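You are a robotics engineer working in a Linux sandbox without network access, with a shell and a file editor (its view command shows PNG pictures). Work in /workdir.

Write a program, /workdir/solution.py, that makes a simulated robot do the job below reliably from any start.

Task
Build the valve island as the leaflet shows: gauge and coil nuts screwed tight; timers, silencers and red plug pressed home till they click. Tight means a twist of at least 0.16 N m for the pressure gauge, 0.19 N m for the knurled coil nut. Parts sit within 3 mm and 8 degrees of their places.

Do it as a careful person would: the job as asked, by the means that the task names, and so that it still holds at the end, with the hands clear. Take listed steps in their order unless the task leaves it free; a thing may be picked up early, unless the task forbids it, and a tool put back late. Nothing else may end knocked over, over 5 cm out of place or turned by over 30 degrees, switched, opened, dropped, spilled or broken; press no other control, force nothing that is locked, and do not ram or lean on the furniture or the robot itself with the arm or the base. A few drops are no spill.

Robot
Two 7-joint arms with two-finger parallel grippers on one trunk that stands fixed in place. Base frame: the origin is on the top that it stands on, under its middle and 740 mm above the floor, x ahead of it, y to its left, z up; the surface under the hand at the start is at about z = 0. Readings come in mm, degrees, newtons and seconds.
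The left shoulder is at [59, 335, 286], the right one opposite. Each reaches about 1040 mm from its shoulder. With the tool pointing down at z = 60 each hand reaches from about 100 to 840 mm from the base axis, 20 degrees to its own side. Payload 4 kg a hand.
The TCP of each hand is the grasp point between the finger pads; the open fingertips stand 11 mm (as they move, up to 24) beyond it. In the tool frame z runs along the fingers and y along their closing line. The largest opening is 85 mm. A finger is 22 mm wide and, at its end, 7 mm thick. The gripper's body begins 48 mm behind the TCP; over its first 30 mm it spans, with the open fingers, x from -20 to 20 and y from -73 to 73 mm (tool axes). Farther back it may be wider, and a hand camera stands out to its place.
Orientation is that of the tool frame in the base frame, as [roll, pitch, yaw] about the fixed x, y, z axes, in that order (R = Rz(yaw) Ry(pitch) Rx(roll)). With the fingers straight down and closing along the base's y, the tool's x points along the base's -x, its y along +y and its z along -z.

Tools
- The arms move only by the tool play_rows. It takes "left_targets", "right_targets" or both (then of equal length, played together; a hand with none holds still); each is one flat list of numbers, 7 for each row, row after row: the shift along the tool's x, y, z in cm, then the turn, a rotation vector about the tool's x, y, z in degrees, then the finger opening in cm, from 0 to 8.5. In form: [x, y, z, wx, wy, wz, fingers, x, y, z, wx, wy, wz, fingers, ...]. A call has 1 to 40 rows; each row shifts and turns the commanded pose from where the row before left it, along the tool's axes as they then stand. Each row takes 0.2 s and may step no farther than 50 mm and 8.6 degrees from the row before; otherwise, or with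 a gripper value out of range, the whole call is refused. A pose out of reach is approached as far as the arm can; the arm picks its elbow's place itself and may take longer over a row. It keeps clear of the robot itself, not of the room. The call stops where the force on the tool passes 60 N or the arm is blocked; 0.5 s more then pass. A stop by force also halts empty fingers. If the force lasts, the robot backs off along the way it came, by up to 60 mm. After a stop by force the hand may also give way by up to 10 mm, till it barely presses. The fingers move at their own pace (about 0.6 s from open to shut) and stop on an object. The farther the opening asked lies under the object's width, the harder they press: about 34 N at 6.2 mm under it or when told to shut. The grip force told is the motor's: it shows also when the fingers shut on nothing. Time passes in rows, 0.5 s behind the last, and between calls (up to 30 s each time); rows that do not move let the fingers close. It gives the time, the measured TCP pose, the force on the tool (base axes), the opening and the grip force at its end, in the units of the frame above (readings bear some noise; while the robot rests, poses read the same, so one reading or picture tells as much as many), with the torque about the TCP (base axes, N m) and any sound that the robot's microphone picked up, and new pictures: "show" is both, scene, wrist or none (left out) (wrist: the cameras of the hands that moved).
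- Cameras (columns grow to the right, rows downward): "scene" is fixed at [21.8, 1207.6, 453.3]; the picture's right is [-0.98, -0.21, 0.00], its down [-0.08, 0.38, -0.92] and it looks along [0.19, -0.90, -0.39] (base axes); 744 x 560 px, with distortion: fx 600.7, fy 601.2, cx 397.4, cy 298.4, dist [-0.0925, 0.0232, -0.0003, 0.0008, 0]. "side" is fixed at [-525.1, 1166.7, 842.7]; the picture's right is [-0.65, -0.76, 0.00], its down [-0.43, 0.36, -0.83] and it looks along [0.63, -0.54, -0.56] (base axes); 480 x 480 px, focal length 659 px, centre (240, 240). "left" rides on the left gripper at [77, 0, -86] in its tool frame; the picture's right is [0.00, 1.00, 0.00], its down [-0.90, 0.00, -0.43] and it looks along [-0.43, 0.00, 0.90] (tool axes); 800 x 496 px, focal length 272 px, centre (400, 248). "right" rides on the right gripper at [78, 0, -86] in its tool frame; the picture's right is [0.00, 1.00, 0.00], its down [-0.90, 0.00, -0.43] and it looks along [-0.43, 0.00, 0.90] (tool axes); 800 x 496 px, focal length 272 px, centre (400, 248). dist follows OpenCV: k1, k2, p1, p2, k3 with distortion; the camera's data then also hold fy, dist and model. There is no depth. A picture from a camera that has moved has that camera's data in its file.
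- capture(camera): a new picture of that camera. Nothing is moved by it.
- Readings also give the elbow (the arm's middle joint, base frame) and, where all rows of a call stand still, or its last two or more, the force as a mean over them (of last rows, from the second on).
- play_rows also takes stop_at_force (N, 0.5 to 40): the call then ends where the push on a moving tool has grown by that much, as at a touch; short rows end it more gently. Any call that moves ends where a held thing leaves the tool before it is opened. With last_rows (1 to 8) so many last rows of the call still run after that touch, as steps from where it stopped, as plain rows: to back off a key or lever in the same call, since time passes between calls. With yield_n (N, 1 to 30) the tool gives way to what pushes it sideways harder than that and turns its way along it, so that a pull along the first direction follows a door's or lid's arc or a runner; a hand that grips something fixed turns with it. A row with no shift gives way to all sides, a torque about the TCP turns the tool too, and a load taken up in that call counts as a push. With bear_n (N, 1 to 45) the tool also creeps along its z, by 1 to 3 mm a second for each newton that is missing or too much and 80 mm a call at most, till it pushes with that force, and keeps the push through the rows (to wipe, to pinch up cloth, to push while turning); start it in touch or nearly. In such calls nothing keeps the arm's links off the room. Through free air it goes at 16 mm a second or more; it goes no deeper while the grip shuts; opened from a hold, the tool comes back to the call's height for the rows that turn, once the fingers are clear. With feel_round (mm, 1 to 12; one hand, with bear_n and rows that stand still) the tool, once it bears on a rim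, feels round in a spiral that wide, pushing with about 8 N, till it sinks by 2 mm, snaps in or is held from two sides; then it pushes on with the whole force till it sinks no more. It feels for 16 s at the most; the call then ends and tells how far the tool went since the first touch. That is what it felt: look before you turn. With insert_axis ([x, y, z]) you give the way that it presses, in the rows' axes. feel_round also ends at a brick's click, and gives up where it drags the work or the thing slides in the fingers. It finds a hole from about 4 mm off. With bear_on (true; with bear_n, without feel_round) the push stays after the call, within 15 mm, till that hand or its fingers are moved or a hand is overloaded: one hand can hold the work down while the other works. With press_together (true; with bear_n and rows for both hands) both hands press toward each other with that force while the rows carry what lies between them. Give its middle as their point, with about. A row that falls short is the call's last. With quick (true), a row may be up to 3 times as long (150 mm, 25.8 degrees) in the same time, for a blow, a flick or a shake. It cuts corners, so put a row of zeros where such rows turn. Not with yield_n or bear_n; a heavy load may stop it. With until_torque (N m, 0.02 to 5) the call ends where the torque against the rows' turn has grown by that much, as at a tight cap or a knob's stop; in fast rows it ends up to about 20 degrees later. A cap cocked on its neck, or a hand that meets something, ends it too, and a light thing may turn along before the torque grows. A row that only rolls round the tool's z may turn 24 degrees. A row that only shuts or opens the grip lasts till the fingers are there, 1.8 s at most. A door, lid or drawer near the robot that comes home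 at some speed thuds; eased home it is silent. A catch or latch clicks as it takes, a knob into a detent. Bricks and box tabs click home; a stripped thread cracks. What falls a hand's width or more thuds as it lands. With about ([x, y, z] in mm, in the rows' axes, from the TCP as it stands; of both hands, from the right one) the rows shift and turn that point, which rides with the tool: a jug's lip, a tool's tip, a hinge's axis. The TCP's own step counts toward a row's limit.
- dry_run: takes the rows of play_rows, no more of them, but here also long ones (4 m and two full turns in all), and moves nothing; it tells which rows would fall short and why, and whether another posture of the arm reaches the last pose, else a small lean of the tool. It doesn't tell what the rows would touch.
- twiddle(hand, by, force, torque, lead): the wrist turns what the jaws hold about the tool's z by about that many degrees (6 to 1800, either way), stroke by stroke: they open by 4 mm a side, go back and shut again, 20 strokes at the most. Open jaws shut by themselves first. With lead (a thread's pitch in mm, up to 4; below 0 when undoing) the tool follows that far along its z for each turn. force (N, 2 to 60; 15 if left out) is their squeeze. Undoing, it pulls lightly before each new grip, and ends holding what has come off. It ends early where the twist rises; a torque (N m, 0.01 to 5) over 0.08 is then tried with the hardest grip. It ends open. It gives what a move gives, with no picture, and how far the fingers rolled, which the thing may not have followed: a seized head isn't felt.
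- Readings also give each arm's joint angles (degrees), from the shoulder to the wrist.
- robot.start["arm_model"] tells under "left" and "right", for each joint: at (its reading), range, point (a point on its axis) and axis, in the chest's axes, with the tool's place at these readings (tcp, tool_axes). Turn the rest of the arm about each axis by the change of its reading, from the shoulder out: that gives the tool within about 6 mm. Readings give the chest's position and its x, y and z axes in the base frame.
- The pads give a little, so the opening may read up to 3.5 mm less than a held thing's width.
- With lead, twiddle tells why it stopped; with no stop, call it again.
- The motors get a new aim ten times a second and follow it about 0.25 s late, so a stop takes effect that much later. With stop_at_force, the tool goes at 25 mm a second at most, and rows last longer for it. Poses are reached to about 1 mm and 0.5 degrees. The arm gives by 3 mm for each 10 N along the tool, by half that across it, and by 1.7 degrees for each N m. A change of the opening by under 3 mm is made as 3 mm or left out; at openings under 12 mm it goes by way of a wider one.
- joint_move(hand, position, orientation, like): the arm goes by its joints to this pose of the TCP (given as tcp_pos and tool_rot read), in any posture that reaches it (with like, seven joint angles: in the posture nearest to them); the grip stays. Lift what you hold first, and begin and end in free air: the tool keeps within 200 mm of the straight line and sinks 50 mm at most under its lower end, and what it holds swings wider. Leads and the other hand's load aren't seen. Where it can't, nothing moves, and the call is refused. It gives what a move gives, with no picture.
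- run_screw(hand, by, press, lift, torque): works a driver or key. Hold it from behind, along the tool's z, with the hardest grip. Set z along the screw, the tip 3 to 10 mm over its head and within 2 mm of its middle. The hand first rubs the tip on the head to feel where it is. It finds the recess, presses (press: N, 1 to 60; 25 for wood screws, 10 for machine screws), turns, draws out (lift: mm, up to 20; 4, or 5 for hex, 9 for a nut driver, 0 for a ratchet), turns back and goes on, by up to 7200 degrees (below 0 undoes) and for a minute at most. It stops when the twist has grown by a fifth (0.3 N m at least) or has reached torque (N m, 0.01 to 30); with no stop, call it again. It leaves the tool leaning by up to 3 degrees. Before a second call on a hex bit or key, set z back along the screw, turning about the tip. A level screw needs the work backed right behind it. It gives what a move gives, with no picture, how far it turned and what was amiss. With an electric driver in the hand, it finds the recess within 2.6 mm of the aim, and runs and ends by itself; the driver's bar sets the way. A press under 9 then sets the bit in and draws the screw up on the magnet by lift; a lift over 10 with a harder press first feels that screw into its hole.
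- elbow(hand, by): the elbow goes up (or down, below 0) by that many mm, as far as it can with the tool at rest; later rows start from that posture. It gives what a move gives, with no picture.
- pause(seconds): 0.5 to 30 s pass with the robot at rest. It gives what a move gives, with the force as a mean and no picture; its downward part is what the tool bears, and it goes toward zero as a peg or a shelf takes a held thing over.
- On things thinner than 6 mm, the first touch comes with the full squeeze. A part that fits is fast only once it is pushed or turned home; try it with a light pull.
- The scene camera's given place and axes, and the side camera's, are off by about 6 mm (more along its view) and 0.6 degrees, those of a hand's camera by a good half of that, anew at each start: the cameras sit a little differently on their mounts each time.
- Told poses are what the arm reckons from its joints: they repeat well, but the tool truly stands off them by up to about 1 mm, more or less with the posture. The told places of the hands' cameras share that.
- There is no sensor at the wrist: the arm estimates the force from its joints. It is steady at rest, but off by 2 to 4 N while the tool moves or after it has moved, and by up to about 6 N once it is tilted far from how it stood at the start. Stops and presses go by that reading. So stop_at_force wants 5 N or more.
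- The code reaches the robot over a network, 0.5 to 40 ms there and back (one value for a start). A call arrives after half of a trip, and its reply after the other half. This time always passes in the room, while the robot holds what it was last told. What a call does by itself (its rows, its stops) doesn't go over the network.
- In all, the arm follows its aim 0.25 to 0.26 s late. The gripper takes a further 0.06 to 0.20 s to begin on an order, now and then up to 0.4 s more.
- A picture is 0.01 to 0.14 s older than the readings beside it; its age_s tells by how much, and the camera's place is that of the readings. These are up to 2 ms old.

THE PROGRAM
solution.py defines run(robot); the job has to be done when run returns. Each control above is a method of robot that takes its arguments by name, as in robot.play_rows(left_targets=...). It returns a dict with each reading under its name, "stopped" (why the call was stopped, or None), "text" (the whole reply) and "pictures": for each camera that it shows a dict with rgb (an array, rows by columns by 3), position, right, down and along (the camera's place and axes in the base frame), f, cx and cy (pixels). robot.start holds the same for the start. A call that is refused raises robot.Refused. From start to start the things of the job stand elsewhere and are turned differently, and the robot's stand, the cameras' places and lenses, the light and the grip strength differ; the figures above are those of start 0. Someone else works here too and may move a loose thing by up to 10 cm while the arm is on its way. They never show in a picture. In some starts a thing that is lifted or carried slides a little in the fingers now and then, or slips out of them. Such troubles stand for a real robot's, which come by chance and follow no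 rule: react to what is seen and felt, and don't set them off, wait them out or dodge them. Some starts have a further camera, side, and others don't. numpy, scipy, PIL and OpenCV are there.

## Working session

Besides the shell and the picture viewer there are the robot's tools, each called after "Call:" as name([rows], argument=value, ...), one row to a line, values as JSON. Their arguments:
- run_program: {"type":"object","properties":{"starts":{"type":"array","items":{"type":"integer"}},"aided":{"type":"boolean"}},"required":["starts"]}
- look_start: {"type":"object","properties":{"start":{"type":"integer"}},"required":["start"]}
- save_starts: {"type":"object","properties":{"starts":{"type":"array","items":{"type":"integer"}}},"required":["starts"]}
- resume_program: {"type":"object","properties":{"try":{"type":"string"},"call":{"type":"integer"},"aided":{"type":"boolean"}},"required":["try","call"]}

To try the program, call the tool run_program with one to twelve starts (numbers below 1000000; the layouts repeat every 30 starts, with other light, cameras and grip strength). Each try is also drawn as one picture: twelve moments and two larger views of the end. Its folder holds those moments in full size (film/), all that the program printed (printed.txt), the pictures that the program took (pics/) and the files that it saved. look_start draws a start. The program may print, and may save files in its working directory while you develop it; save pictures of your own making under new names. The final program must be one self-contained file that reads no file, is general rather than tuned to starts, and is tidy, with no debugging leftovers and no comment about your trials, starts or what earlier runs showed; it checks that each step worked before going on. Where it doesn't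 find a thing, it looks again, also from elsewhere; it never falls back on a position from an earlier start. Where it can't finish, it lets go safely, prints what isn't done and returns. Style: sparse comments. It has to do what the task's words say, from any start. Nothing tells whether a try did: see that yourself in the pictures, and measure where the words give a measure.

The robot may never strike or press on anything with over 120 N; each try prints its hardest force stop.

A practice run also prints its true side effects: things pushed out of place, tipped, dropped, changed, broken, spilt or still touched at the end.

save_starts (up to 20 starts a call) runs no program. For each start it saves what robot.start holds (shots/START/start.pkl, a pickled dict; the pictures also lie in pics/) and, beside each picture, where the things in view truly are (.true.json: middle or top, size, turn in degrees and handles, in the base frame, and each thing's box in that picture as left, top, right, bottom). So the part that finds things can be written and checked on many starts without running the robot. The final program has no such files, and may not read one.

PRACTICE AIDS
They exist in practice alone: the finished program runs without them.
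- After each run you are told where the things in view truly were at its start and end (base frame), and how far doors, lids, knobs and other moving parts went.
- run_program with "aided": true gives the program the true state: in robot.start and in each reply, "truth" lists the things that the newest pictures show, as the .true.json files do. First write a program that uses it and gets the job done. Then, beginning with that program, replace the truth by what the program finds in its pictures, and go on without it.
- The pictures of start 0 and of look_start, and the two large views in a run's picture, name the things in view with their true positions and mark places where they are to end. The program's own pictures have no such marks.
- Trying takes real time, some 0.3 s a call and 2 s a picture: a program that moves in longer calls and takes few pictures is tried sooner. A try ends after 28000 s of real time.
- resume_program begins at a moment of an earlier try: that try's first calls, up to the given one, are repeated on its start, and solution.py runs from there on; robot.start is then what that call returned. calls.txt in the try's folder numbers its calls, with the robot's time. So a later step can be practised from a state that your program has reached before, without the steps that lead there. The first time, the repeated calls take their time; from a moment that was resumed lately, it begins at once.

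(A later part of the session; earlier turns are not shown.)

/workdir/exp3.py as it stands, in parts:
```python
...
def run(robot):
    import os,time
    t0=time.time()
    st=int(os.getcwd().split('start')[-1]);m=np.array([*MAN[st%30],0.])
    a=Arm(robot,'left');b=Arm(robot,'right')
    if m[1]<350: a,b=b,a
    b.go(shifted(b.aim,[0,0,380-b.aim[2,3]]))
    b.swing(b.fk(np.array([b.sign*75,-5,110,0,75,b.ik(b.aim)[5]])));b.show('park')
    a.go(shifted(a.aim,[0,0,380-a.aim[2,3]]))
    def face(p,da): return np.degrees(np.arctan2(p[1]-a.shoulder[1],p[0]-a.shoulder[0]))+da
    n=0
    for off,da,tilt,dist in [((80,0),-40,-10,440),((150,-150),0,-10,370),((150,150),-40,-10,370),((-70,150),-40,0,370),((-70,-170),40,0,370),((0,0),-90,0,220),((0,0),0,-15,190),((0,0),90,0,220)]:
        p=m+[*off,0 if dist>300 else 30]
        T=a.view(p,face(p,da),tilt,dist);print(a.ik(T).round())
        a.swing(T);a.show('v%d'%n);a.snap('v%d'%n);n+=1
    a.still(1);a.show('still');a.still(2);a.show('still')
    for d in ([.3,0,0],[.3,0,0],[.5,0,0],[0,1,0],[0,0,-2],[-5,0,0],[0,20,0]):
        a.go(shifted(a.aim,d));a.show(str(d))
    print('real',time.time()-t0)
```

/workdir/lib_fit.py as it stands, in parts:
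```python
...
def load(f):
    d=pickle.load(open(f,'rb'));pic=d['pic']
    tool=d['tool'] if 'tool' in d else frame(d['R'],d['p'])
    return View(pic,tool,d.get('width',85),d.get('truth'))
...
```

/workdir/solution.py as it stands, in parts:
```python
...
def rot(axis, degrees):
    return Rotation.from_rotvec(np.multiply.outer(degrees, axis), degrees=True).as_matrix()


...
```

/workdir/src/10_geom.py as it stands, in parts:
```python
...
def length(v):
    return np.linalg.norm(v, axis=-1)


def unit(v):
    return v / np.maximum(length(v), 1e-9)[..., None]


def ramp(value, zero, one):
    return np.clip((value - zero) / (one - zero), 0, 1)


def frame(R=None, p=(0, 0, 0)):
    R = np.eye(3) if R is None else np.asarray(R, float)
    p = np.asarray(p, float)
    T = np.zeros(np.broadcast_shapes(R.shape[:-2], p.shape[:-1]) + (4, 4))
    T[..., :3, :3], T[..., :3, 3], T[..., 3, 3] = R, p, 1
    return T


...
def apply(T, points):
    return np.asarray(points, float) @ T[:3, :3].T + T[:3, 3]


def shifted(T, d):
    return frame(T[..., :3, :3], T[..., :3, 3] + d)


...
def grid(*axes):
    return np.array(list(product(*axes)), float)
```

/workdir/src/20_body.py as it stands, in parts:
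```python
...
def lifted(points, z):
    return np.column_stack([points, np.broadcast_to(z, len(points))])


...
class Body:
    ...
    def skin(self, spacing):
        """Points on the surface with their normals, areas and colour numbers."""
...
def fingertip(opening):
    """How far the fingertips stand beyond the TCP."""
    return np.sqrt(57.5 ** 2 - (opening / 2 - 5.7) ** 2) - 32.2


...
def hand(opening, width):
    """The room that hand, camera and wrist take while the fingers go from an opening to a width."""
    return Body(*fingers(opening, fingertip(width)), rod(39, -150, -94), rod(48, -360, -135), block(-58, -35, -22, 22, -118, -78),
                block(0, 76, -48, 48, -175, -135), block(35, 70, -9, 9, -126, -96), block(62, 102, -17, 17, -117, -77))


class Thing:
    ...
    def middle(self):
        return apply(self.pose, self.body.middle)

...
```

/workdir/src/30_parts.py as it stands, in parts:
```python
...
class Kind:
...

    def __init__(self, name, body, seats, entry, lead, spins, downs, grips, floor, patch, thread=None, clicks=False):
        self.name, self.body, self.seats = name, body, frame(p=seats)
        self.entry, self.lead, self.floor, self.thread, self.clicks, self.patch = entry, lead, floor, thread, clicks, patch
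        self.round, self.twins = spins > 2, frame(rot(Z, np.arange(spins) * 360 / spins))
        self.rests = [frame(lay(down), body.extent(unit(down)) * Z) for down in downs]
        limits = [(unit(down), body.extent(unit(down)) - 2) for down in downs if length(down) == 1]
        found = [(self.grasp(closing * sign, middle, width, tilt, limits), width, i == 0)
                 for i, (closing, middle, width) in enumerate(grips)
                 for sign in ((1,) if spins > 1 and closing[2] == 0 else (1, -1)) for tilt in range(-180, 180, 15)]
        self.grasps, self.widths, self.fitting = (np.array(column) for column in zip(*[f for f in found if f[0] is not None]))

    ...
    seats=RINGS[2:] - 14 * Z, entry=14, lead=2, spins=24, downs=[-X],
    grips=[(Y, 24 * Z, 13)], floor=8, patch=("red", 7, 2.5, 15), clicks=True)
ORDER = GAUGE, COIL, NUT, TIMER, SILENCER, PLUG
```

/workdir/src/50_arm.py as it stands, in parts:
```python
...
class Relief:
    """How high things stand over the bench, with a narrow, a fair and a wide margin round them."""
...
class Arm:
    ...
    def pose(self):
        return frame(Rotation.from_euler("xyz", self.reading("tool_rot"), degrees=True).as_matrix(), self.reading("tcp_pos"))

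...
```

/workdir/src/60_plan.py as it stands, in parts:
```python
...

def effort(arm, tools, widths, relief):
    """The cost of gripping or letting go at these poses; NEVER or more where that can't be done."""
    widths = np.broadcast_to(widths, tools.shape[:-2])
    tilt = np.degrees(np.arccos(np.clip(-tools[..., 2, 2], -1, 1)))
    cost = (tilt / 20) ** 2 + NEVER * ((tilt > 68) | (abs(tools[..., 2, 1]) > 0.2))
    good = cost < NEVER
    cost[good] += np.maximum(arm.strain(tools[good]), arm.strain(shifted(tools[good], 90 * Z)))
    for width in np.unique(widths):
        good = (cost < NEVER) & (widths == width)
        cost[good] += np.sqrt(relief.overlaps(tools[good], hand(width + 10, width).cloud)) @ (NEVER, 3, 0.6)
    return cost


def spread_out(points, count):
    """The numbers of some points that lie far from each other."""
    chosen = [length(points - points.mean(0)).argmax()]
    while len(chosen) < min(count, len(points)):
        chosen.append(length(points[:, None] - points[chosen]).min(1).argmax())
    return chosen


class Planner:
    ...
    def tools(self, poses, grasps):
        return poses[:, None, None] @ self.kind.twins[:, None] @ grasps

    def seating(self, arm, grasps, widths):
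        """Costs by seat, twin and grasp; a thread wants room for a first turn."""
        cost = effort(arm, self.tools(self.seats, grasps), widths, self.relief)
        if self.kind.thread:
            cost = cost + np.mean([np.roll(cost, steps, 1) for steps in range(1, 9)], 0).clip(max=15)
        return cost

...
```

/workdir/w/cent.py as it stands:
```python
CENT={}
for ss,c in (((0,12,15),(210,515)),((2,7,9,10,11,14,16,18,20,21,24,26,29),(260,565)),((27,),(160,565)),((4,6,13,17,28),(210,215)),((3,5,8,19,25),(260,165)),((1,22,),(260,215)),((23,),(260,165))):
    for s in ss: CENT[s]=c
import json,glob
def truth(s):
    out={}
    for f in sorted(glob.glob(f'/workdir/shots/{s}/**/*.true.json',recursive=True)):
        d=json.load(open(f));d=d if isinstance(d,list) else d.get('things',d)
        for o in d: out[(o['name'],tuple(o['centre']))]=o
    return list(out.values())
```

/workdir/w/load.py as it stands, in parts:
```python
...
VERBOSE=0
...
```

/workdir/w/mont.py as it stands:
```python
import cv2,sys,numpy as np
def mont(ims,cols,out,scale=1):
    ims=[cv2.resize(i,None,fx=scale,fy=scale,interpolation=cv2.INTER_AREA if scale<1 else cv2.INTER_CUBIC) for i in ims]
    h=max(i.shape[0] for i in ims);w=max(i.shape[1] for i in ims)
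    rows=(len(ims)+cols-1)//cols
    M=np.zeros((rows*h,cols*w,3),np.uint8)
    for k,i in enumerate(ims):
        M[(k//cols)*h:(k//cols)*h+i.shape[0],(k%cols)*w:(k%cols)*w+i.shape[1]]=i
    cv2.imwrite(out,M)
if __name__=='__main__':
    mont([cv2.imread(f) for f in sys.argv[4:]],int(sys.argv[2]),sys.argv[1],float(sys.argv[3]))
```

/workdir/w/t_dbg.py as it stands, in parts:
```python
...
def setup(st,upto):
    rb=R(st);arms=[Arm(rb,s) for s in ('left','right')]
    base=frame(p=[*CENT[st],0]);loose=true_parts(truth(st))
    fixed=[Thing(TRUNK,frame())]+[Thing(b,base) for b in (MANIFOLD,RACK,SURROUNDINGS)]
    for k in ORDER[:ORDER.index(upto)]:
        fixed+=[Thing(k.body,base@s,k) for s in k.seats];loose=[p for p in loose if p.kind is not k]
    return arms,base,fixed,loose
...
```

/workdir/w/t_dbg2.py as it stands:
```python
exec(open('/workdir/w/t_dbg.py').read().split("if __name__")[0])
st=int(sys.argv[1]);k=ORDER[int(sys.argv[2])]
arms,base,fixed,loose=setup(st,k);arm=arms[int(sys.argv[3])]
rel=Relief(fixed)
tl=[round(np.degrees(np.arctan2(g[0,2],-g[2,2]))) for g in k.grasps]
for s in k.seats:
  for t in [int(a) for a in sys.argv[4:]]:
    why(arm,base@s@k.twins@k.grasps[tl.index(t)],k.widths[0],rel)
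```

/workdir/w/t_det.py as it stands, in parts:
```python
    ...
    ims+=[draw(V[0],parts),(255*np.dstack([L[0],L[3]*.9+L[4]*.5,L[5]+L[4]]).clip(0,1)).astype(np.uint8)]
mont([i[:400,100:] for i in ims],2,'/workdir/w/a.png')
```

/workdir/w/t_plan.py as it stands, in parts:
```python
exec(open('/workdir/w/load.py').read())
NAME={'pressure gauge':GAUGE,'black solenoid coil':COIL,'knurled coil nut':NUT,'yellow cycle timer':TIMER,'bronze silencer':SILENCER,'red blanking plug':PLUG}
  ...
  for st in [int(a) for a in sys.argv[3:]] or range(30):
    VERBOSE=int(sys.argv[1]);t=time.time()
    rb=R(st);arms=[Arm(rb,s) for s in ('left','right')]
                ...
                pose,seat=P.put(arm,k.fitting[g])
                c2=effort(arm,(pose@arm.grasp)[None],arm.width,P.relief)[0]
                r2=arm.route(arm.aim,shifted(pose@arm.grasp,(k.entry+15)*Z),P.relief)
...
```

```bash
cd /workdir && python w/t_dbg2.py 0 5 0 45 -45 2>&1 | cut -c1-150 | tail -50
```

```text
Traceback (most recent call last):
  File "/workdir/w/t_dbg2.py", line 1, in <module>
    exec(open('/workdir/w/t_dbg.py').read().split("if __name__")[0])
    ~~~~^^^^^^^^^^^^^^^^^^^^^^^^^^^^^^^^^^^^^^^^^^^^^^^^^^^^^^^^^^^^
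  File "<string>", line 2
    exec(open('/workdir/w/t_plan.py').read().split("
                                                   ^
SyntaxError: unterminated string literal (detected at line 2)
```

```bash
cd /workdir && sed -i 's/.split("if __name__")\[0\]/.split("\\nif __name__")[0]/' w/t_dbg.py w/t_dbg2.py && python w/t_dbg2.py 0 5 0 45 2>&1 | cut -c1-150 | tail -50
```

```text
  tilt 45 az -180 camv [146. 545.  54.] [122.  45. 143. -66.  41.  10.] strain 3 1 [ 16.  28. 134.] [[ 11. -15.  19.]] [[152. 530.  33.]]
  tilt 45 az -165 camv [147. 540.  54.] [129.  49. 153. -90.  40.  32.] strain 1004 1004 [ 16.  43. 165.] [[ 11. -15.  19.]] [[156. 526.  33.]]
  tilt 45 az -150 camv [149. 534.  54.] [ 137.   62.  166. -120.   51.   65.] strain 2008 1004 [ 40.  80. 227.] [[ 11. -15.  19.]] [[161. 524.  33.]]
  tilt 45 az -135 camv [152. 530.  54.] [ 144.   99.  180. -136.   90.  103.] strain 2008 1006 [ 89. 149. 299.] [[ 11. -15.  -6.]] [[154. 511.  51.]]
  tilt 45 az -120 camv [156. 527.  54.] [ 151.  131.  180. -127.  117.  122.] strain 4016 1004 [147. 200. 362.] [[  7. -12. -12.]] [[160. 509.  58.]]
  tilt 45 az -105 camv [162. 525.  54.] [ -20.  105.  180.  135.   97. -104.] strain 2008 1007 [115. 168. 388.] [[  7. -12. -12.]] [[169. 508.  58.]]
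  tilt 45 az -90 camv [167. 524.  54.] [-13.  83. 175. 134.  73. -91.] strain 2008 1004 [ 72. 125. 395.] [[ 24. -38. -56.]] [[205. 467.  77.]]
  tilt 45 az -75 camv [172. 525.  54.] [ -6.  53. 159. 104.  43. -46.] strain 1005 1004 [ 99. 173. 432.] [[ 11. -15.  19.]] [[186. 534.  33.]]
  tilt 45 az -60 camv [178. 527.  54.] [  2.  46. 148.  76.  40. -19.] strain 1004 1004 [140. 217. 490.] [[ 11. -15.  19.]] [[188. 539.  33.]]
  tilt 45 az -45 camv [182. 530.  54.] [  9.  44. 138.  56.  44.  -3.] strain 0 0 [124. 216. 526.] [[ 24. -30. -56.]] [[243. 512.  77.]]
  tilt 45 az -29 camv [185. 534.  54.] [ 17.  45. 129.  43.  49.   6.] strain 0 0 [ 99. 180. 494.] [[ 24. -15. -56.]] [[242. 519.  77.]]
  tilt 45 az -15 camv [187. 540.  54.] [ 24.  46. 121.  33.  55.  10.] strain 0 0 [104. 184. 478.] [[ 24. -38. -56.]] [[252. 562.  77.]]
  tilt 45 az 0 camv [188. 545.  54.] [ 32.  47. 114.  25.  61.  11.] strain 0 0 [109. 182. 480.] [[ 24. -30. -56.]] [[245. 575.  77.]]
  tilt 45 az 15 camv [187. 550.  54.] [ 39.  49. 109.  19.  66.  10.] strain 0 0 [ 91. 151. 442.] [[ 24.   0. -56.]] [[242. 565.  77.]]
  tilt 45 az 30 camv [185. 556.  54.] [ 47.  50. 104.  13.  70.   8.] strain 0 0 [ 64. 129. 429.] [[ 24.   0. -56.]] [[234. 584.  77.]]
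  tilt 45 az 45 camv [182. 560.  54.] [ 54.  51. 101.   7.  73.   5.] strain 0 0 [ 84. 142. 435.] [[ 24.  30. -56.]] [[243. 578.  77.]]
  tilt 45 az 59 camv [178. 563.  54.] [ 62.  51. 100.   1.  74.   1.] strain 0 0 [ 93. 164. 417.] [[ 11. -12. -12.]] [[175. 583.  55.]]
  tilt 45 az 75 camv [172. 565.  54.] [ 69.  51. 100.  -4.  73.  -3.] strain 0 0 [ 64. 111. 342.] [[  7. -12. -12.]] [[165. 582.  58.]]
  tilt 45 az 89 camv [167. 566.  54.] [ 77.  51. 102. -10.  71.  -6.] strain 0 0 [ 27.  61. 279.] [[ 11. -15.  19.]] [[152. 560.  33.]]
  tilt 45 az 104 camv [162. 565.  54.] [ 84.  49. 106. -16.  68.  -9.] strain 0 0 [ 32.  62. 228.] [[ 11. -15.  19.]] [[148. 556.  33.]]
  tilt 45 az 120 camv [156. 563.  54.] [ 92.  48. 111. -22.  64. -11.] strain 0 0 [ 38.  79. 229.] [[ 11. -12.  19.]] [[149. 552.  33.]]
  tilt 45 az 135 camv [152. 560.  54.] [ 99.  46. 118. -29.  58. -11.] strain 0 0 [ 31.  61. 227.] [[ 11. -12.  19.]] [[148. 547.  33.]]
  tilt 45 az 149 camv [149. 556.  54.] [107.  45. 125. -38.  52.  -8.] strain 0 0 [ 14.  42. 172.] [[ 11. -12.  19.]] [[148. 542.  33.]]
  tilt 45 az 165 camv [147. 550.  54.] [114.  44. 134. -49.  46.  -2.] strain 0 0 [ 16.  28. 147.] [[ 11. -15.  19.]] [[148. 534.  33.]]
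```

```bash
cd /workdir && python - <<'EOF'
p='/workdir/src/30_parts.py';s=open(p).read()
s=s.replace("thread=None, clicks=False):","thread=None, clicks=False, short=0):")
s=s.replace("        self.round, self.twins","        self.short = short\n        self.round, self.twins")
s=s.replace('''floor=8, patch=("red", 7, 2.5, 15), clicks=True)''','''floor=8, patch=("red", 7, 2.5, 15), clicks=True, short=6.5)''')
open(p,'w').write(s)
p='/workdir/src/60_plan.py';s=open(p).read()
s=s.replace("self.tools(self.seats, grasps)","self.tools(shifted(self.seats, self.kind.short * Z), grasps)")
open(p,'w').write(s)
p='/workdir/w/t_plan.py';s=open(p).read()
s=s.replace("c2=effort(arm,(pose@arm.grasp)[None]","c2=effort(arm,shifted(pose@arm.grasp,k.short*Z*seat)[None]")
s=s.replace("    VERBOSE=int","    if len(os.environ.get('WIDE','')): LOWEST[:]=-170,-25,25,-181,0,-181;HIGHEST[:]=170,115,143.5,181,112,181\n    VERBOSE=int").replace("NAME={","import os\nNAME={")
open(p,'w').write(s)
EOF
cat > w/allplan.sh <<'EOF'
export OMP_NUM_THREADS=1 OPENBLAS_NUM_THREADS=1
python w/t_plan.py 0 ${1:-0} $(seq 0 14) > w/p0.txt 2>&1 &
python w/t_plan.py 0 ${1:-0} $(seq 15 29) > w/p1.txt 2>&1; wait; cat w/p0.txt w/p1.txt
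EOF
WIDE=1 bash w/allplan.sh
```

```text
0 16  l0/5| l2/6 l9/8 r*14/0! l0/11| l0/10 l0/10 l0/11| l3/20 l11/18 r*0/0 l0/9| FAIL| l*4/0 l5/16 8s
1 16  FAIL| r0/6 r0/6 r0/9| r0/10 r0/10 r0/10| r0/5 r0/5 r0/14| r13/12! r*0/0! r5/8!| FAIL 4s
2 16  l0/2| l0/6 l0/6 l3/20| l0/10 l0/10 l1/10| l0/5 l1/5 l6/14| l4/12 FAIL| l15/18 2s
3 16  r1/2| r1/6 r4/6 r*1/0 r0/9| r0/10 r0/10 r0/10| r0/5 r3/13 r15/7| r5/8 r*1/0! r2/13| FAIL 8s
4 16  r3/2!| r0/6 r0/6 r12/9| r0/10 r1/10 r5/10| r0/5 r0/5 r4/15| r*12/2 r2/13 FAIL| r2/29! 4s
5 16  r1/3!| r0/6 r0/6 r2/9!| r0/10 r0/10 r0/10| r0/5 r0/5 r1/7| l6/8 FAIL| r5/17! 2s
6 16  r0/2| r0/6 r4/6 r20/18!| r0/10 r0/10 r0/10| r0/5 r0/5 r6/7| r*3/0 r7/9 FAIL| r*0/0! r2/29! 6s
7 16  FAIL| l0/6 l0/6 l2/20| l3/10 l4/12 l8/13!| l1/5 l2/5 l0/14| l2/12 l9/9| l*0/0 l5/16 3s
8 16  r1/3!| r1/6 r0/9 r4/9| r0/10 r0/10 r0/10| r0/5 r0/5 r15/19| l*6/2 l5/8 FAIL| l*0/0 r5/17! 5s
9 16  l2/2| l0/6 l0/6 l5/9| l0/10 l0/10 l4/10| l0/5 l8/20 l*6/5 l0/7| l13/4 FAIL| l*0/0 l5/18 5s
10 16  l0/2| l0/6 l3/6 l*12/2 l0/9| l0/10 l0/10 l3/12| l1/5 l2/5 l2/14| l6/12 FAIL| l*0/0 l5/18 4s
11 16  l0/2| l0/6 l2/6 l4/20| l0/10 l0/10 l3/10| l0/5 l3/13 l*8/0 l0/7| l6/8 l*0/0 l2/14| FAIL 5s
12 16  l*6/8 l12/4| l0/6 l0/8 l*2/2 l0/11| l1/10 l2/12! l5/12| l0/5 l1/8 l3/14| l*17/0 l5/8 FAIL| l*3/0 l5/18 7s
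13 16  r0/2| r0/6 r0/6 l3/14| l0/10 l4/12 l14/10| l0/8 l1/14 l5/22| FAIL| FAIL 3s
14 16  FAIL| l0/6 l0/6 l5/14| l0/10 l6/10 l2/12| l2/13 l2/20 l*16/5 l0/7| l5/8 l10/8| FAIL 4s
15 16  l0/5| l0/6 l0/8 l14/11| l0/10 l2/12 l9/13| l2/5 l1/13 FAIL| l*3/0 l5/8 FAIL| l8/18 4s
16 16  l0/3| l0/6 l0/6 l1/9| l0/10 l4/10 l8/10| l0/5 l2/13 l*5/5! l0/7| l14/12 l*5/0 l2/14| l*0/0 l5/18 6s
17 16  FAIL| r0/6 r0/6 r10/9| r0/10 r3/10 r11/10| r0/5 FAIL| l16/5! r*0/0 r5/8| l5/21! 6s
18 16  l0/2| l0/6 l0/6 l0/9| l0/10 l2/10 l16/10| l0/11 l3/13 r*2/0! l0/7| l5/12 FAIL| l5/18 4s
19 16  r0/2| r0/6 r0/6 l3/9| l0/10 l0/10 l13/13| l0/5 r0/5 r3/14!| r6/12! FAIL| r*13/0! r2/22! 4s
20 16  l0/2| l0/6 l0/6 l0/9| l0/10 l0/10 l0/10| l0/11 l1/13 FAIL| l5/8 l*2/2 r5/8| l2/22 4s
21 16  l0/2| l0/6 l0/6 FAIL| l1/3 l5/10 l6/10| l0/2 l0/6 l0/13| l2/12 l5/14| FAIL 3s
22 16  r0/2| r0/6 r1/6 r9/9| r0/10 r0/10 r0/10| r0/5 r0/5 r2/7| l6/8 FAIL| FAIL 3s
23 16  r1/2| r0/6 l0/6 l*4/0 l0/9| l0/10 l0/10 l1/10| l0/5 l0/6 l1/14| l8/12 FAIL| FAIL 6s
24 16  l1/2| l0/6 l0/6 l0/9| l0/10 l2/12 l14/10| l0/5 l3/5 l4/14| l12/12 l*0/0 r5/8| l5/19 3s
25 16  r5/4| r0/6 r0/6 r1/9| r0/10 r0/10 r5/14| r0/5 r8/5 r*0/0 r0/7| r*7/2! r5/8! FAIL| r3/22! 7s
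26 16  l0/2| l1/6 l3/6 l3/14| l0/10 l0/10 l0/10| l0/5 l0/11 l*2/2 l0/7| l*0/0 l5/8 FAIL| l8/24 5s
27 16  l0/3| l0/6 l5/24! l*14/2 l0/11| l1/10 l2/12 l6/12| l0/5 l0/6 l0/14| l5/12 l*0/0 r2/12!| FAIL 5s
28 16  FAIL| r0/6 FAIL| r0/2 r0/2 r1/10!| r0/0 r2/4 r14/6| l*11/2 l5/8 FAIL| l*16/0 l2/22! 7s
29 16  l3/3| l0/6 l0/6 l3/9| l0/10 l0/10 l5/10| l0/5 l0/5 l*2/2 l0/7| r8/8! FAIL| l*0/0 l5/16 5s
```

```bash
cd /workdir && cat > w/t_dbg3.py <<'EOF'
exec(open('/workdir/w/t_dbg.py').read().split("\nif __name__")[0])
LOWEST[:]=-170,-25,25,-181,0,-181;HIGHEST[:]=170,115,143.5,181,112,181
for st in (0,2,27,4,3,1):
  for k in (SILENCER,PLUG):
    arms,base,fixed,loose=setup(st,k);rel=Relief(fixed)
    tl=np.array([round(np.degrees(np.arctan2(g[0,2],-g[2,2]))) for g in k.grasps])
    for s in k.seats:
        o=[]
        for arm in arms:
            c=effort(arm,shifted(base@s,k.short*Z)@k.twins[:,None]@k.grasps,k.widths,rel)
            o.append(' '.join('%d:%d(%d)'%(t,c[:,i].min(),(c[:,i]<NEVER).sum()) for i,t in enumerate(tl) if c[:,i].min()<NEVER and abs(t)>20))
        print(st,k.name,s[1,3],'L',o[0],'R',o[1])
ims=[]
for st in range(30):
    bad=[]
    for k in ORDER:
        arms,base,fixed,loose=setup(st,k)
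        for p in loose:
            if p.kind is k:
                rel=Relief([x for x in fixed+loose if x is not p and (x.kind is not k)])
                if min(effort(a,p.pose@k.twins[:,None]@k.grasps,k.widths,rel).min() for a in arms)>=NEVER: bad.append(p)
    if bad:
        print(st,[(p.kind.name,p.middle.round().tolist()) for p in bad])
        arms,base,fixed,loose=setup(st,GAUGE);L=Relief(fixed+loose).layers[0]
        im=cv2.cvtColor((255-np.sqrt(L.clip(0,150)/150)*255).astype(np.uint8),cv2.COLOR_GRAY2BGR)
        for p in bad:
            x,y=(p.middle[:2]-Relief.CORNER).astype(int);c=im[x-90:x+90,y-90:y+90].copy()[::-1,::-1]
            c=cv2.resize(c,None,fx=1.4,fy=1.4);cv2.putText(c,'%d %s'%(st,p.kind.name[-8:]),(3,15),0,.55,(0,0,255),2);ims.append(c)
mont(ims,6,'/workdir/w/a.png')
EOF
python w/t_dbg3.py
```

```text
0 silencer -73.0 L 60:14(2) 30:14(2) -30:16(2) -60:17(2) R 60:12(3) 45:8(3) 30:6(3) -30:6(3) -45:8(3) -60:12(3)
0 silencer 73.0 L 60:12(8) 45:8(9) 30:4(9) -30:4(9) -45:8(9) -60:13(10) R 
0 red plug 30.0 L 60:22(3) 45:18(3) 30:16(2) -30:17(2) -45:21(3) -60:24(3) R 
2 silencer -73.0 L 60:14(3) 45:13(1) 30:14(3) -30:15(3) -45:17(1) -60:16(3) R 60:12(4) 45:8(4) 30:5(3) -30:5(3) -45:8(4) -60:12(4)
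2 silencer 73.0 L 60:12(8) 45:8(10) 30:4(10) -30:4(10) -45:8(10) -60:12(8) R 
2 red plug 30.0 L 60:22(3) 45:18(3) 30:16(3) -30:16(3) -45:19(3) -60:24(3) R 
27 silencer -73.0 L 60:13(2) 45:10(1) 30:14(3) -30:16(3) -45:14(1) -60:16(2) R 60:12(2) 45:13(1) 30:10(1) -30:10(1) -45:13(1) -60:13(2)
27 silencer 73.0 L 60:12(9) 45:8(10) 30:4(10) -30:4(10) -45:8(10) -60:12(11) R 
27 red plug 30.0 L 60:22(4) 45:18(4) 30:15(3) -30:16(3) -45:19(4) -60:24(4) R 
4 silencer -73.0 L 60:12(4) 45:8(5) 30:4(5) -30:5(5) -45:9(6) -60:14(5) R 60:13(4) 45:8(6) 30:5(9) -30:5(9) -45:9(7) -60:13(4)
4 silencer 73.0 L 60:23(1) 45:12(2) -45:15(2) -60:15(3) R 45:8(1) 30:5(2) -30:5(2) -45:9(1)
4 red plug 30.0 L  R 60:29(1) 45:25(1) 30:22(1) -30:22(1) -45:25(1) -60:29(1)
3 silencer -73.0 L 60:12(6) 45:8(7) 30:4(6) -30:4(6) -45:8(7) -60:13(7) R 60:13(4) 45:8(5) 30:4(10) -30:4(10) -45:9(5) -60:13(4)
3 silencer 73.0 L 60:15(2) 45:8(3) 30:8(3) -30:9(3) -45:11(3) -60:15(4) R 60:12(2) 45:8(3) 30:4(5) -30:4(5) -45:8(3) -60:12(2)
3 red plug 30.0 L  R 60:22(2) 45:18(2) 30:15(2) -30:15(2) -45:18(2) -60:22(2)
1 silencer -73.0 L 60:12(4) 45:8(6) 30:4(6) -30:5(6) -45:8(6) -60:13(5) R 60:12(4) 45:8(8) 30:4(10) -30:4(10) -45:9(8) -60:13(4)
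1 silencer 73.0 L 60:17(2) 45:8(4) 30:11(1) -30:13(1) -45:12(4) -60:14(4) R 60:12(1) 45:8(3) 30:4(4) -30:4(4) -45:8(3) -60:12(1)
1 red plug 30.0 L  R 60:28(1) 45:24(1) 30:22(1) -30:22(1) -45:24(1) -60:28(1)
0 [('silencer', [127.0, 680.0, 8.0]), ('silencer', [428.0, 603.0, 8.0])]
1 [('pressure gauge', [281.0, 447.0, 20.0]), ('red plug', [336.0, 220.0, 7.0])]
2 [('silencer', [336.0, 785.0, 8.0])]
3 [('red plug', [328.0, 377.0, 7.0])]
4 [('silencer', [225.0, 431.0, 8.0])]
5 [('silencer', [344.0, 139.0, 8.0])]
6 [('silencer', [369.0, 356.0, 8.0])]
7 [('pressure gauge', [325.0, 691.0, 20.0])]
8 [('silencer', [344.0, 183.0, 8.0])]
9 [('silencer', [487.0, 635.0, 8.0])]
10 [('silencer', [235.0, 779.0, 8.0])]
11 [('red plug', [175.0, 627.0, 7.0])]
12 [('silencer', [184.0, 395.0, 8.0])]
13 [('silencer', [169.0, 340.0, 8.0]), ('silencer', [138.0, 302.0, 8.0]), ('red plug', [174.0, 94.0, 7.0])]
14 [('pressure gauge', [409.0, 692.0, 20.0]), ('red plug', [338.0, 624.0, 7.0])]
15 [('timer', [290.0, 453.0, 15.0]), ('silencer', [251.0, 658.0, 8.0])]
17 [('pressure gauge', [175.0, 446.0, 20.0]), ('timer', [292.0, 136.0, 15.0]), ('timer', [236.0, 328.0, 15.0])]
18 [('silencer', [345.0, 704.0, 8.0])]
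19 [('silencer', [411.0, 305.0, 8.0])]
20 [('timer', [90.0, 251.0, 15.0])]
21 [('coil', [357.0, 536.0, 18.0]), ('red plug', [273.0, 678.0, 10.0])]
22 [('silencer', [378.0, 442.0, 8.0]), ('red plug', [270.0, 436.0, 7.0])]
23 [('silencer', [236.0, 304.0, 8.0]), ('red plug', [331.0, 110.0, 7.0])]
25 [('silencer', [313.0, 307.0, 8.0])]
26 [('silencer', [214.0, 678.0, 8.0])]
27 [('red plug', [117.0, 776.0, 7.0])]
28 [('pressure gauge', [301.0, 341.0, 20.0]), ('coil', [114.0, 235.0, 18.0]), ('coil', [360.0, 443.0, 18.0]), ('silencer', [241.0, 435.0, 8.0])]
29 [('silencer', [418.0, 732.0, 8.0])]
```

View /workdir/w/a.png

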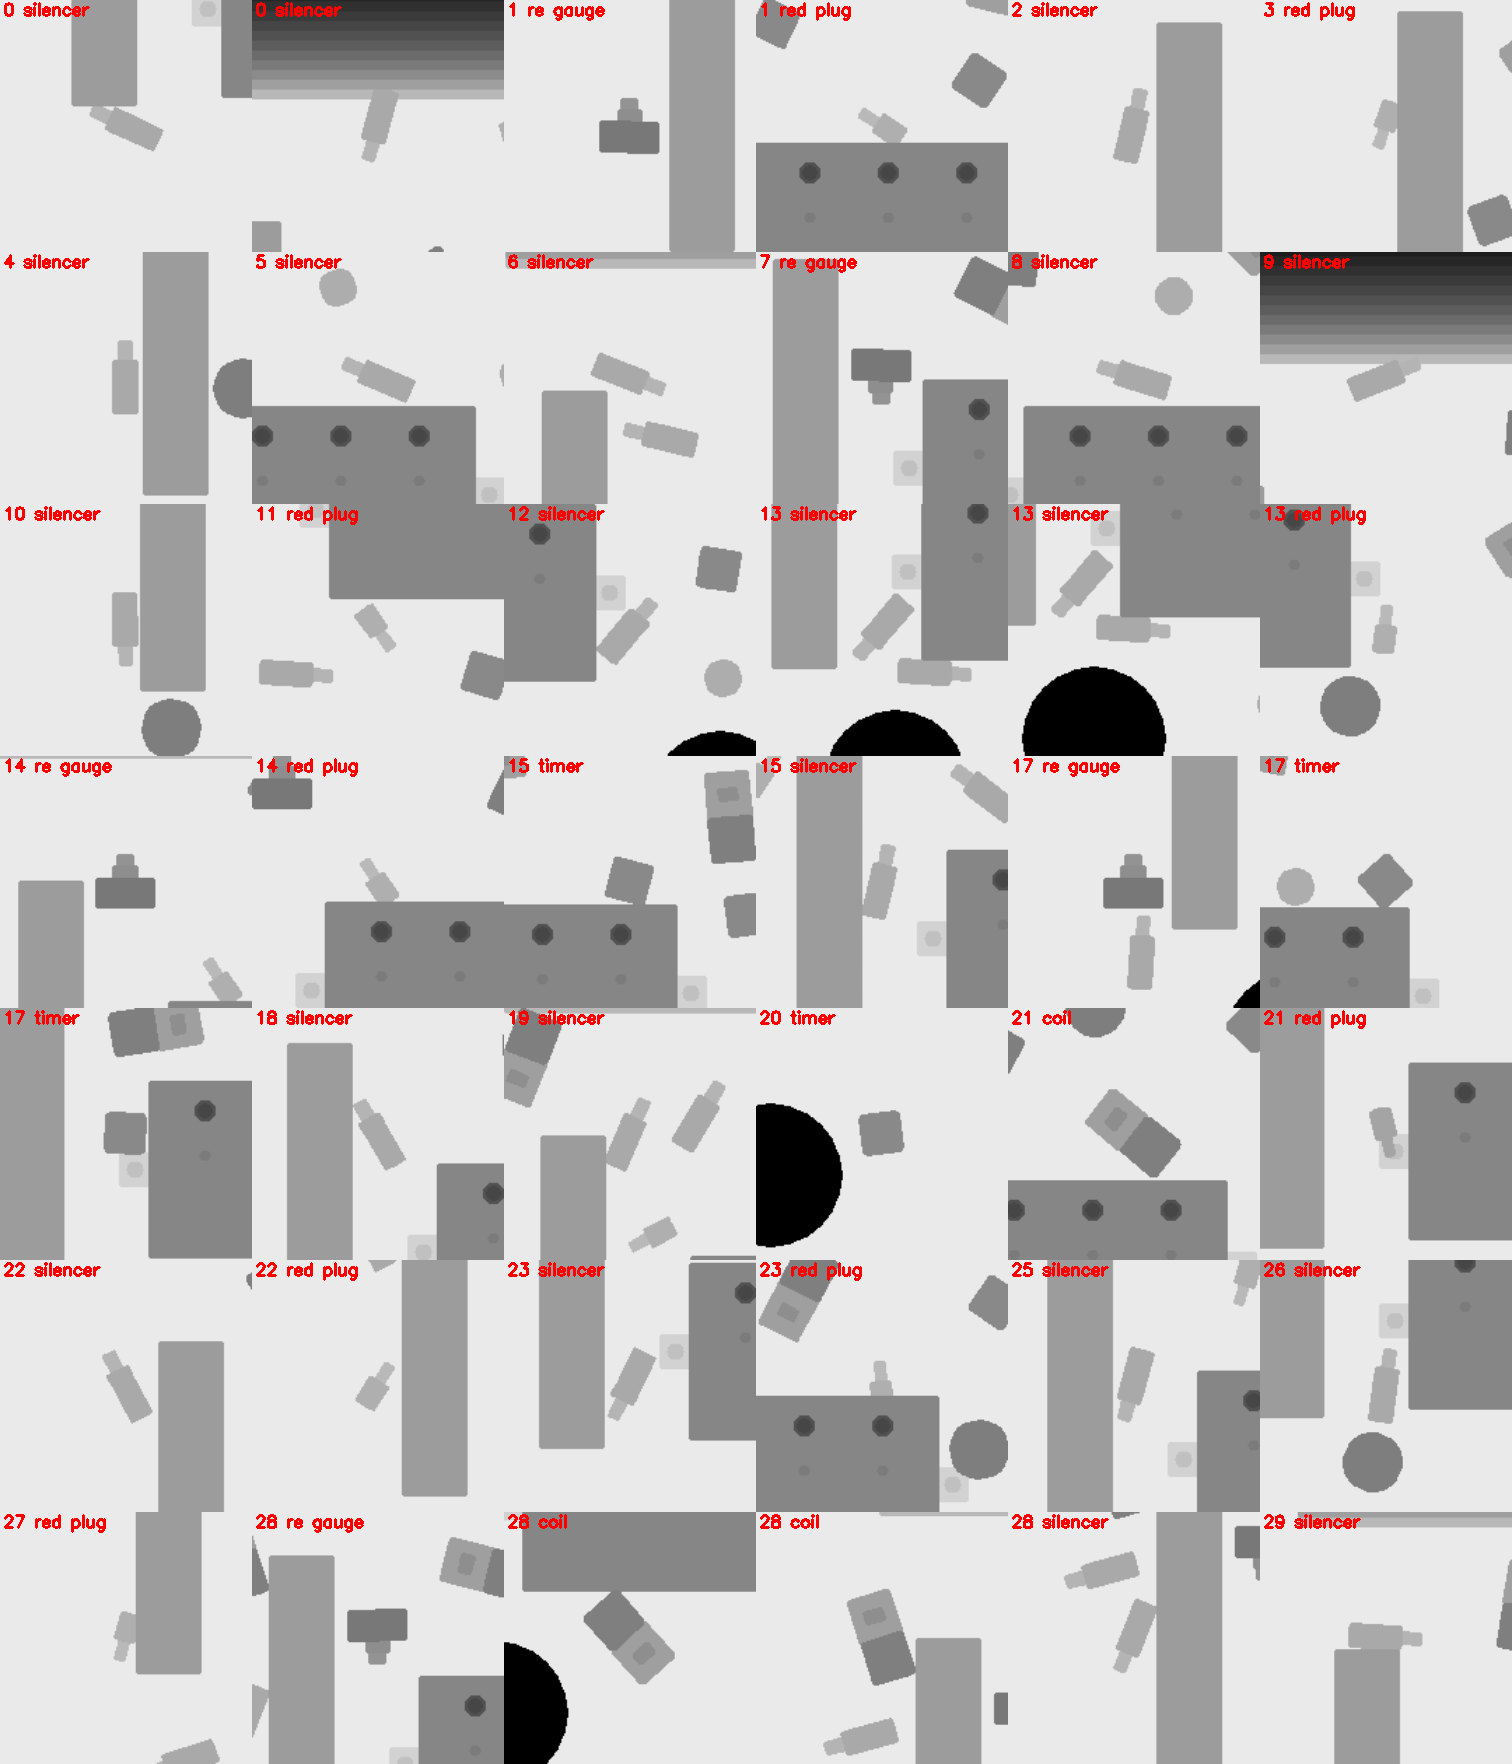

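```bash
cd /workdir && python - <<'EOF'
p='/workdir/src/60_plan.py';s=open(p).read()
s=s.replace('def effort(arm, tools, widths, relief):','def effort(arm, tools, widths, relief, play=10):')
s=s.replace("hand(width + 10, width)","hand(width + play, width)")
s=s.replace('''def spread_out(''','''def pinches(part):
    """Any ways to get hold of a part by two opposite spots, if only at an end or a corner: poses and widths."""
    points, found = apply(part.pose, part.body.skin(1.0)[0]), []
    if part.kind.round and abs(part.pose[2, 2]) > 0.7:
        lines = lifted(SIDES, 0)
    else:
        axis = next(axis for axis in part.pose[:3, 2::-1].T if abs(axis[2]) < 0.7)
        lines = rot(Z, np.arange(0, 360, 90)) @ unit(axis * [1, 1, 0])
    for closing, tilt in product(lines, (0, -10, 10, -20, 20, -32, 32, -45, 45)):
        along, sideways = rot(closing, tilt) @ -Z, np.cross(closing, Z)
        R = np.column_stack([np.cross(closing, along), closing, along])
        x, y, z = (points @ R).T
        for slide, low in product(np.arange(-40, 41, 3), np.arange(2, points[:, 2].max() - 7, 8)):
            tip = (part.middle * [1, 1, 0] + slide * sideways + (low + 11 * abs(R[2, 0])) * Z) @ R
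            depth = np.minimum(11 - abs(x - tip[0]), tip[2] - z)
            touched, held = y[depth > -1.5], y[depth > 3.5]
            if len(held) and np.ptp(touched) - np.ptp(held) < 0.3 and np.ptp(held) > 5:
                width = round(np.ptp(held))
                found.append((frame(R, R @ [tip[0], (held.max() + held.min()) / 2, tip[2] - fingertip(width)]), width))
    return [np.array(column) for column in zip(*found)]


def spread_out(''')
open(p,'w').write(s)
EOF
cat > w/t_dbg3.py <<'EOF'
exec(open('/workdir/w/t_dbg.py').read().split("\nif __name__")[0])
if sys.argv[1]=='w': LOWEST[:]=-170,-25,25,-181,0,-181;HIGHEST[:]=170,115,143.5,181,112,181
ims=[]
for st in range(30):
    bad=[];o=[]
    for k in ORDER:
        arms,base,fixed,loose=setup(st,k)
        for p in loose:
            if p.kind is k:
                rel=Relief([x for x in fixed+loose if x is not p and (x.kind is not k or x not in loose)]+[Thing(k.body,base@s) for s in k.seats[:0]])
                if min(effort(a,p.pose@k.twins[:,None]@k.grasps,k.widths,rel).min() for a in arms)>=NEVER:
                    t=time.time();T,W=pinches(p)
                    c=np.array([effort(a,T,W,rel,5) for a in arms]);ai,i=np.unravel_index(c.argmin(),c.shape)
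                    a0,b0,f0,l0=setup(st,GAUGE);rel0=Relief([x for x in f0+l0 if length(x.middle-p.middle)>1])
                    c0=np.array([effort(a,T,W,rel0,5) for a in arms])
                    o.append('%s %s w%d c%d n%d early%d'%(k.name[-5:],'lr'[ai],W[i],min(c.min(),999),(c<NEVER).sum(),min(c0.min(),999)))
                    if c.min()>=NEVER: bad.append(p)
    print(st,' | '.join(o))
    if bad:
        arms,base,fixed,loose=setup(st,GAUGE);L=Relief(fixed+loose).layers[0]
        im=cv2.cvtColor((255-np.sqrt(L.clip(0,150)/150)*255).astype(np.uint8),cv2.COLOR_GRAY2BGR)
        for p in bad:
            x,y=(p.middle[:2]-Relief.CORNER).astype(int);c=im[x-90:x+90,y-90:y+90].copy()[::-1,::-1]
            c=cv2.resize(c,None,fx=1.4,fy=1.4);cv2.putText(c,'%d %s'%(st,p.kind.name[-8:]),(3,15),0,.55,(0,0,255),2);ims.append(c)
if ims: mont(ims,6,'/workdir/w/a.png')
EOF
export OMP_NUM_THREADS=1 OPENBLAS_NUM_THREADS=1; python w/t_dbg3.py n > w/p0.txt & python w/t_dbg3.py w; wait; echo; grep c999 w/p0.txt
```

```text
0 encer l w15 c0 n62 early0 | encer l w7 c0 n76 early0
1 gauge l w37 c0 n549 early0 |  plug l w32 c999 n0 early16
2 encer l w50 c3 n25 early3
3  plug r w32 c999 n0 early999
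4 encer l w50 c5 n17 early5
5 encer r w50 c6 n14 early4
6 encer l w50 c0 n161 early0
7 gauge l w37 c0 n471 early0
8 encer r w50 c4 n30 early4
9 encer l w15 c15 n2 early15
10 encer l w50 c4 n26 early4
11  plug l w6 c1 n31 early1
12 encer r w7 c6 n10 early7
13 encer r w15 c6 n14 early14 | encer l w7 c999 n0 early999 |  plug r w32 c5 n65 early6
14 gauge l w20 c0 n688 early0 |  plug l w6 c3 n7 early2
15 timer l w27 c0 n173 early0 | encer l w50 c4 n12 early4
16 
17 gauge l w20 c1 n310 early1 | timer r w27 c3 n340 early3 | timer r w27 c1 n164 early1
18 encer l w15 c5 n60 early5
19 encer l w7 c0 n62 early2
20 timer r w27 c5 n96 early5
21 coil l w30 c0 n602 early0 |  plug r w33 c999 n0 early999
22 encer l w7 c0 n95 early0 |  plug l w13 c6 n16 early6
23 encer r w15 c20 n1 early20 |  plug l w6 c2 n12 early2
24 
25 encer r w50 c6 n12 early6
26 encer l w15 c4 n26 early999
27  plug r w32 c999 n0 early999
28 gauge r w37 c0 n757 early0 | coil r w30 c0 n250 early0 | coil l w30 c0 n854 early0 | encer l w7 c5 n8 early5
29 encer l w50 c3 n46 early3

1 gauge l w20 c0 n464 early0 |  plug r w13 c999 n0 early18
3  plug l w13 c999 n0 early999
13 encer r w15 c6 n14 early14 | encer r w7 c999 n0 early999 |  plug l w32 c7 n40 early8
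21 coil l w30 c0 n405 early0 |  plug r w33 c999 n0 early999
27  plug l w32 c999 n0 early999
```

```bash
cd /workdir && python - <<'EOF'
import re
p='/workdir/src/60_plan.py';s=open(p).read()
a=s.index('def pinches');b=s.index('def spread_out')
s=s[:a]+'''def pinches(part):
    """Any ways to get hold of a part by two opposite spots, if only at an end or a corner: poses, widths and costs."""
    points, found = apply(part.pose, part.body.skin(part.body.radius / 16)[0]), []
    axis = next(axis for axis in part.pose[:3, 2::-1].T if abs(axis[2]) < 0.7)
    spots = grid(np.linspace(-1, 1, 33) * (part.body.radius + 6), np.arange(2, points[:, 2].max() - 4, part.body.radius / 5))
    for level, tilt, roll in product(rot(Z, np.arange(0, 180, 15)) @ unit(axis * [1, 1, 0]), (0, -12, 12, -27, 27, -42, 42), (0, -11, 11)):
        sideways = np.cross(level, Z)
        R = rot(level, tilt) @ np.column_stack([-sideways, level, -Z]) @ rot(X, roll)
        local = points @ R
        tips = (part.middle * [1, 1, 0] + np.outer(spots[:, 0], sideways) + np.outer(spots[:, 1] + 11 * abs(R[2, 0]), Z)) @ R
        depth = np.minimum(11 - abs(local[:, 0] - tips[:, :1]), tips[:, 2:] - local[:, 2])
        contacts, holds = [], []
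        for side in (1, -1):
            reach = np.where(depth > -1.5, side * local[:, 1], -np.inf)
            touching = (reach > reach.max(1, keepdims=True) - 0.25) & (depth > 0)
            contacts.append(touching @ local / np.maximum(touching.sum(1, keepdims=True), 1))
            holds.append((depth * touching).max(1))
        span, hold = contacts[0] - contacts[1], np.minimum(*holds)
        skew = length(span[:, ::2]) / np.maximum(span[:, 1], 1)
        tips[:, 1] = (contacts[0] + contacts[1])[:, 1] / 2
        for i in np.nonzero((hold > 2.5) & (skew < 0.25) & (span[:, 1] > 5) & (span[:, 1] < 75))[0]:
            width = round(span[i, 1])
            tool = frame(R, R @ (tips[i] - fingertip(width) * Z))
            cost = 40 * skew[i] + 15 * ramp(hold[i], 6.5, 2.5) + abs(roll) / 3 + length((contacts[0][i] - part.middle @ R)[::2]) / 5
            found += [(tool, width, cost), (tool @ frame(rot(Z, 180)), width, cost)]
    return [np.array(column) for column in zip(*found)]


'''+s[b:]
open(p,'w').write(s)
p='/workdir/w/t_dbg3.py';s=open(p).read()
s=s.replace("T,W=pinches(p)","T,W,Q=pinches(p)").replace("effort(a,T,W,rel,5) for","effort(a,T,W,rel,5)+Q for").replace("effort(a,T,W,rel0,5) for","effort(a,T,W,rel0,5)+Q for")
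s=s.replace("early%d'%(","q%d early%d %.0fs'%(").replace("(c<NEVER).sum(),min(c0.min(),999)","(c<NEVER).sum(),Q[i],min(c0.min(),999),time.time()-t")
s=s.replace("for st in range(30):","for st in map(int,sys.argv[2:]):")
open(p,'w').write(s)
EOF
export OMP_NUM_THREADS=1 OPENBLAS_NUM_THREADS=1; python w/t_dbg3.py n $(seq 15 29) > w/p0.txt & python w/t_dbg3.py n $(seq 0 14); wait; cat w/p0.txt
```

```text
0 encer l w15 c5 n46 q4 early5 0s | encer l w15 c1 n101 q1 early1 0s |  plug l w13 c3 n212 q1 early3 0s
1 gauge l w36 c3 n2046 q2 early3 3s |  plug r w13 c999 n0 q1 early23 1s
2 encer l w50 c5 n74 q1 early5 0s
3  plug r w33 c24 n15 q11 early24 0s
4 encer l w50 c20 n17 q14 early20 0s
5 encer r w51 c9 n85 q2 early8 0s
6 encer l w50 c3 n246 q1 early3 0s
7 gauge l w37 c1 n2062 q0 early1 3s
8 encer r w51 c9 n128 q2 early7 0s
9 encer l w38 c30 n3 q21 early30 0s
10 encer l w50 c6 n46 q1 early7 0s
11  plug l w13 c8 n80 q1 early8 0s
12 encer r w7 c21 n17 q14 early22 0s
13 encer r w15 c6 n11 q0 early15 0s | encer r w15 c999 n0 q0 early999 0s |  plug r w33 c9 n163 q3 early10 1s
14 gauge l w37 c0 n3237 q0 early0 3s |  plug l w6 c10 n21 q7 early10 0s
15 timer l w27 c2 n421 q2 early3 2s | encer l w51 c8 n50 q2 early8 0s
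16 
17 gauge l w20 c5 n700 q2 early5 2s | timer l w36 c3 n1895 q0 early3 3s | timer r w27 c3 n351 q2 early3 2s | encer l w50 c9 n21 q4 early999 0s
18 l nut l w24 c12 n40 q1 early12 1s | encer l w15 c8 n88 q3 early8 0s
19 encer l w7 c3 n107 q3 early6 0s
20 timer r w27 c9 n282 q1 early9 2s
21 coil l w30 c4 n574 q3 early4 1s |  plug l w33 c21 n143 q14 early21 1s
22 encer l w7 c4 n160 q3 early4 0s |  plug l w13 c14 n36 q7 early14 0s
23 encer r w51 c22 n10 q2 early22 0s |  plug r w6 c12 n52 q7 early10 1s
24 
25 encer r w51 c12 n54 q6 early12 0s
26 encer l w15 c15 n52 q9 early999 0s
27  plug l w33 c15 n14 q9 early15 0s
28 gauge r w43 c3 n2847 q2 early3 2s | coil r w30 c5 n268 q4 early5 1s | coil l w30 c3 n1041 q3 early3 1s | encer l w51 c16 n24 q9 early17 0s
29 encer l w50 c5 n139 q1 early5 0s
```

```bash
cd /workdir && python - <<'EOF'
exec(open('/workdir/w/load.py').read())
ims=[]
for st,name,c in ((13,'silencer',(138,302)),(1,'plug',(336,220)),(9,'silencer',(487,635))):
  for f in sorted(glob.glob(f'shots/{st}/pics/*.true.json')):
    d=json.load(open(f));d=d if isinstance(d,list) else d['things']
    for o in d:
        if name in o['name'] and abs(o['centre'][0]-c[0])<2:
            im=cv2.imread(f.replace('.true.json','.png'));b=o['box']
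            cr=cv2.getRectSubPix(im,(110,110),((b[0]+b[2])/2,(b[1]+b[3])/2));cr=cv2.resize(cr,None,fx=3.3,fy=3.3,interpolation=cv2.INTER_CUBIC)
            cv2.putText(cr,'%d %s %s'%(st,f[-16:-10],o['yaw']),(3,15),0,.55,(0,0,255),2);ims.append(cr)
mont(ims,4,'w/a.png')
EOF
```

```text
Traceback (most recent call last):
  File "<stdin>", line 8, in <module>
KeyError: 'box'
```

View /workdir/w/a.png

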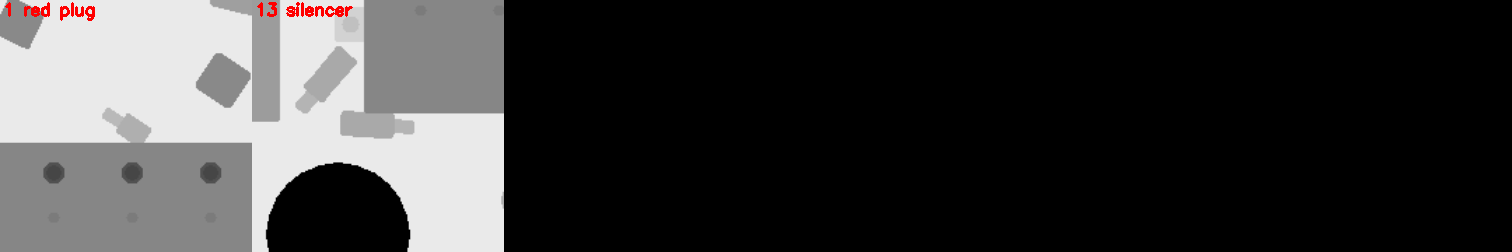

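```bash
cd /workdir && python - <<'EOF'
exec(open('/workdir/w/load.py').read())
ims=[]
for st,name,c in ((13,'silencer',(138,302)),(1,'plug',(336,220)),(9,'silencer',(487,635))):
  for f in sorted(glob.glob(f'shots/{st}/pics/*.true.json')):
    d=json.load(open(f));d=d if isinstance(d,list) else d['things']
    for o in d:
        if name in o['name'] and abs(o['centre'][0]-c[0])<2 and 'box' in o:
            im=cv2.imread(f.replace('.true.json','.png'));b=o['box']
            cr=cv2.getRectSubPix(im,(110,110),((b[0]+b[2])/2,(b[1]+b[3])/2));cr=cv2.resize(cr,None,fx=3.3,fy=3.3,interpolation=cv2.INTER_CUBIC)
            cv2.putText(cr,'%d %s %s'%(st,f[-16:-10],o['yaw']),(3,15),0,.55,(0,0,255),2);ims.append(cr)
mont(ims,4,'w/a.png')
EOF
```

```text
(no output)
```

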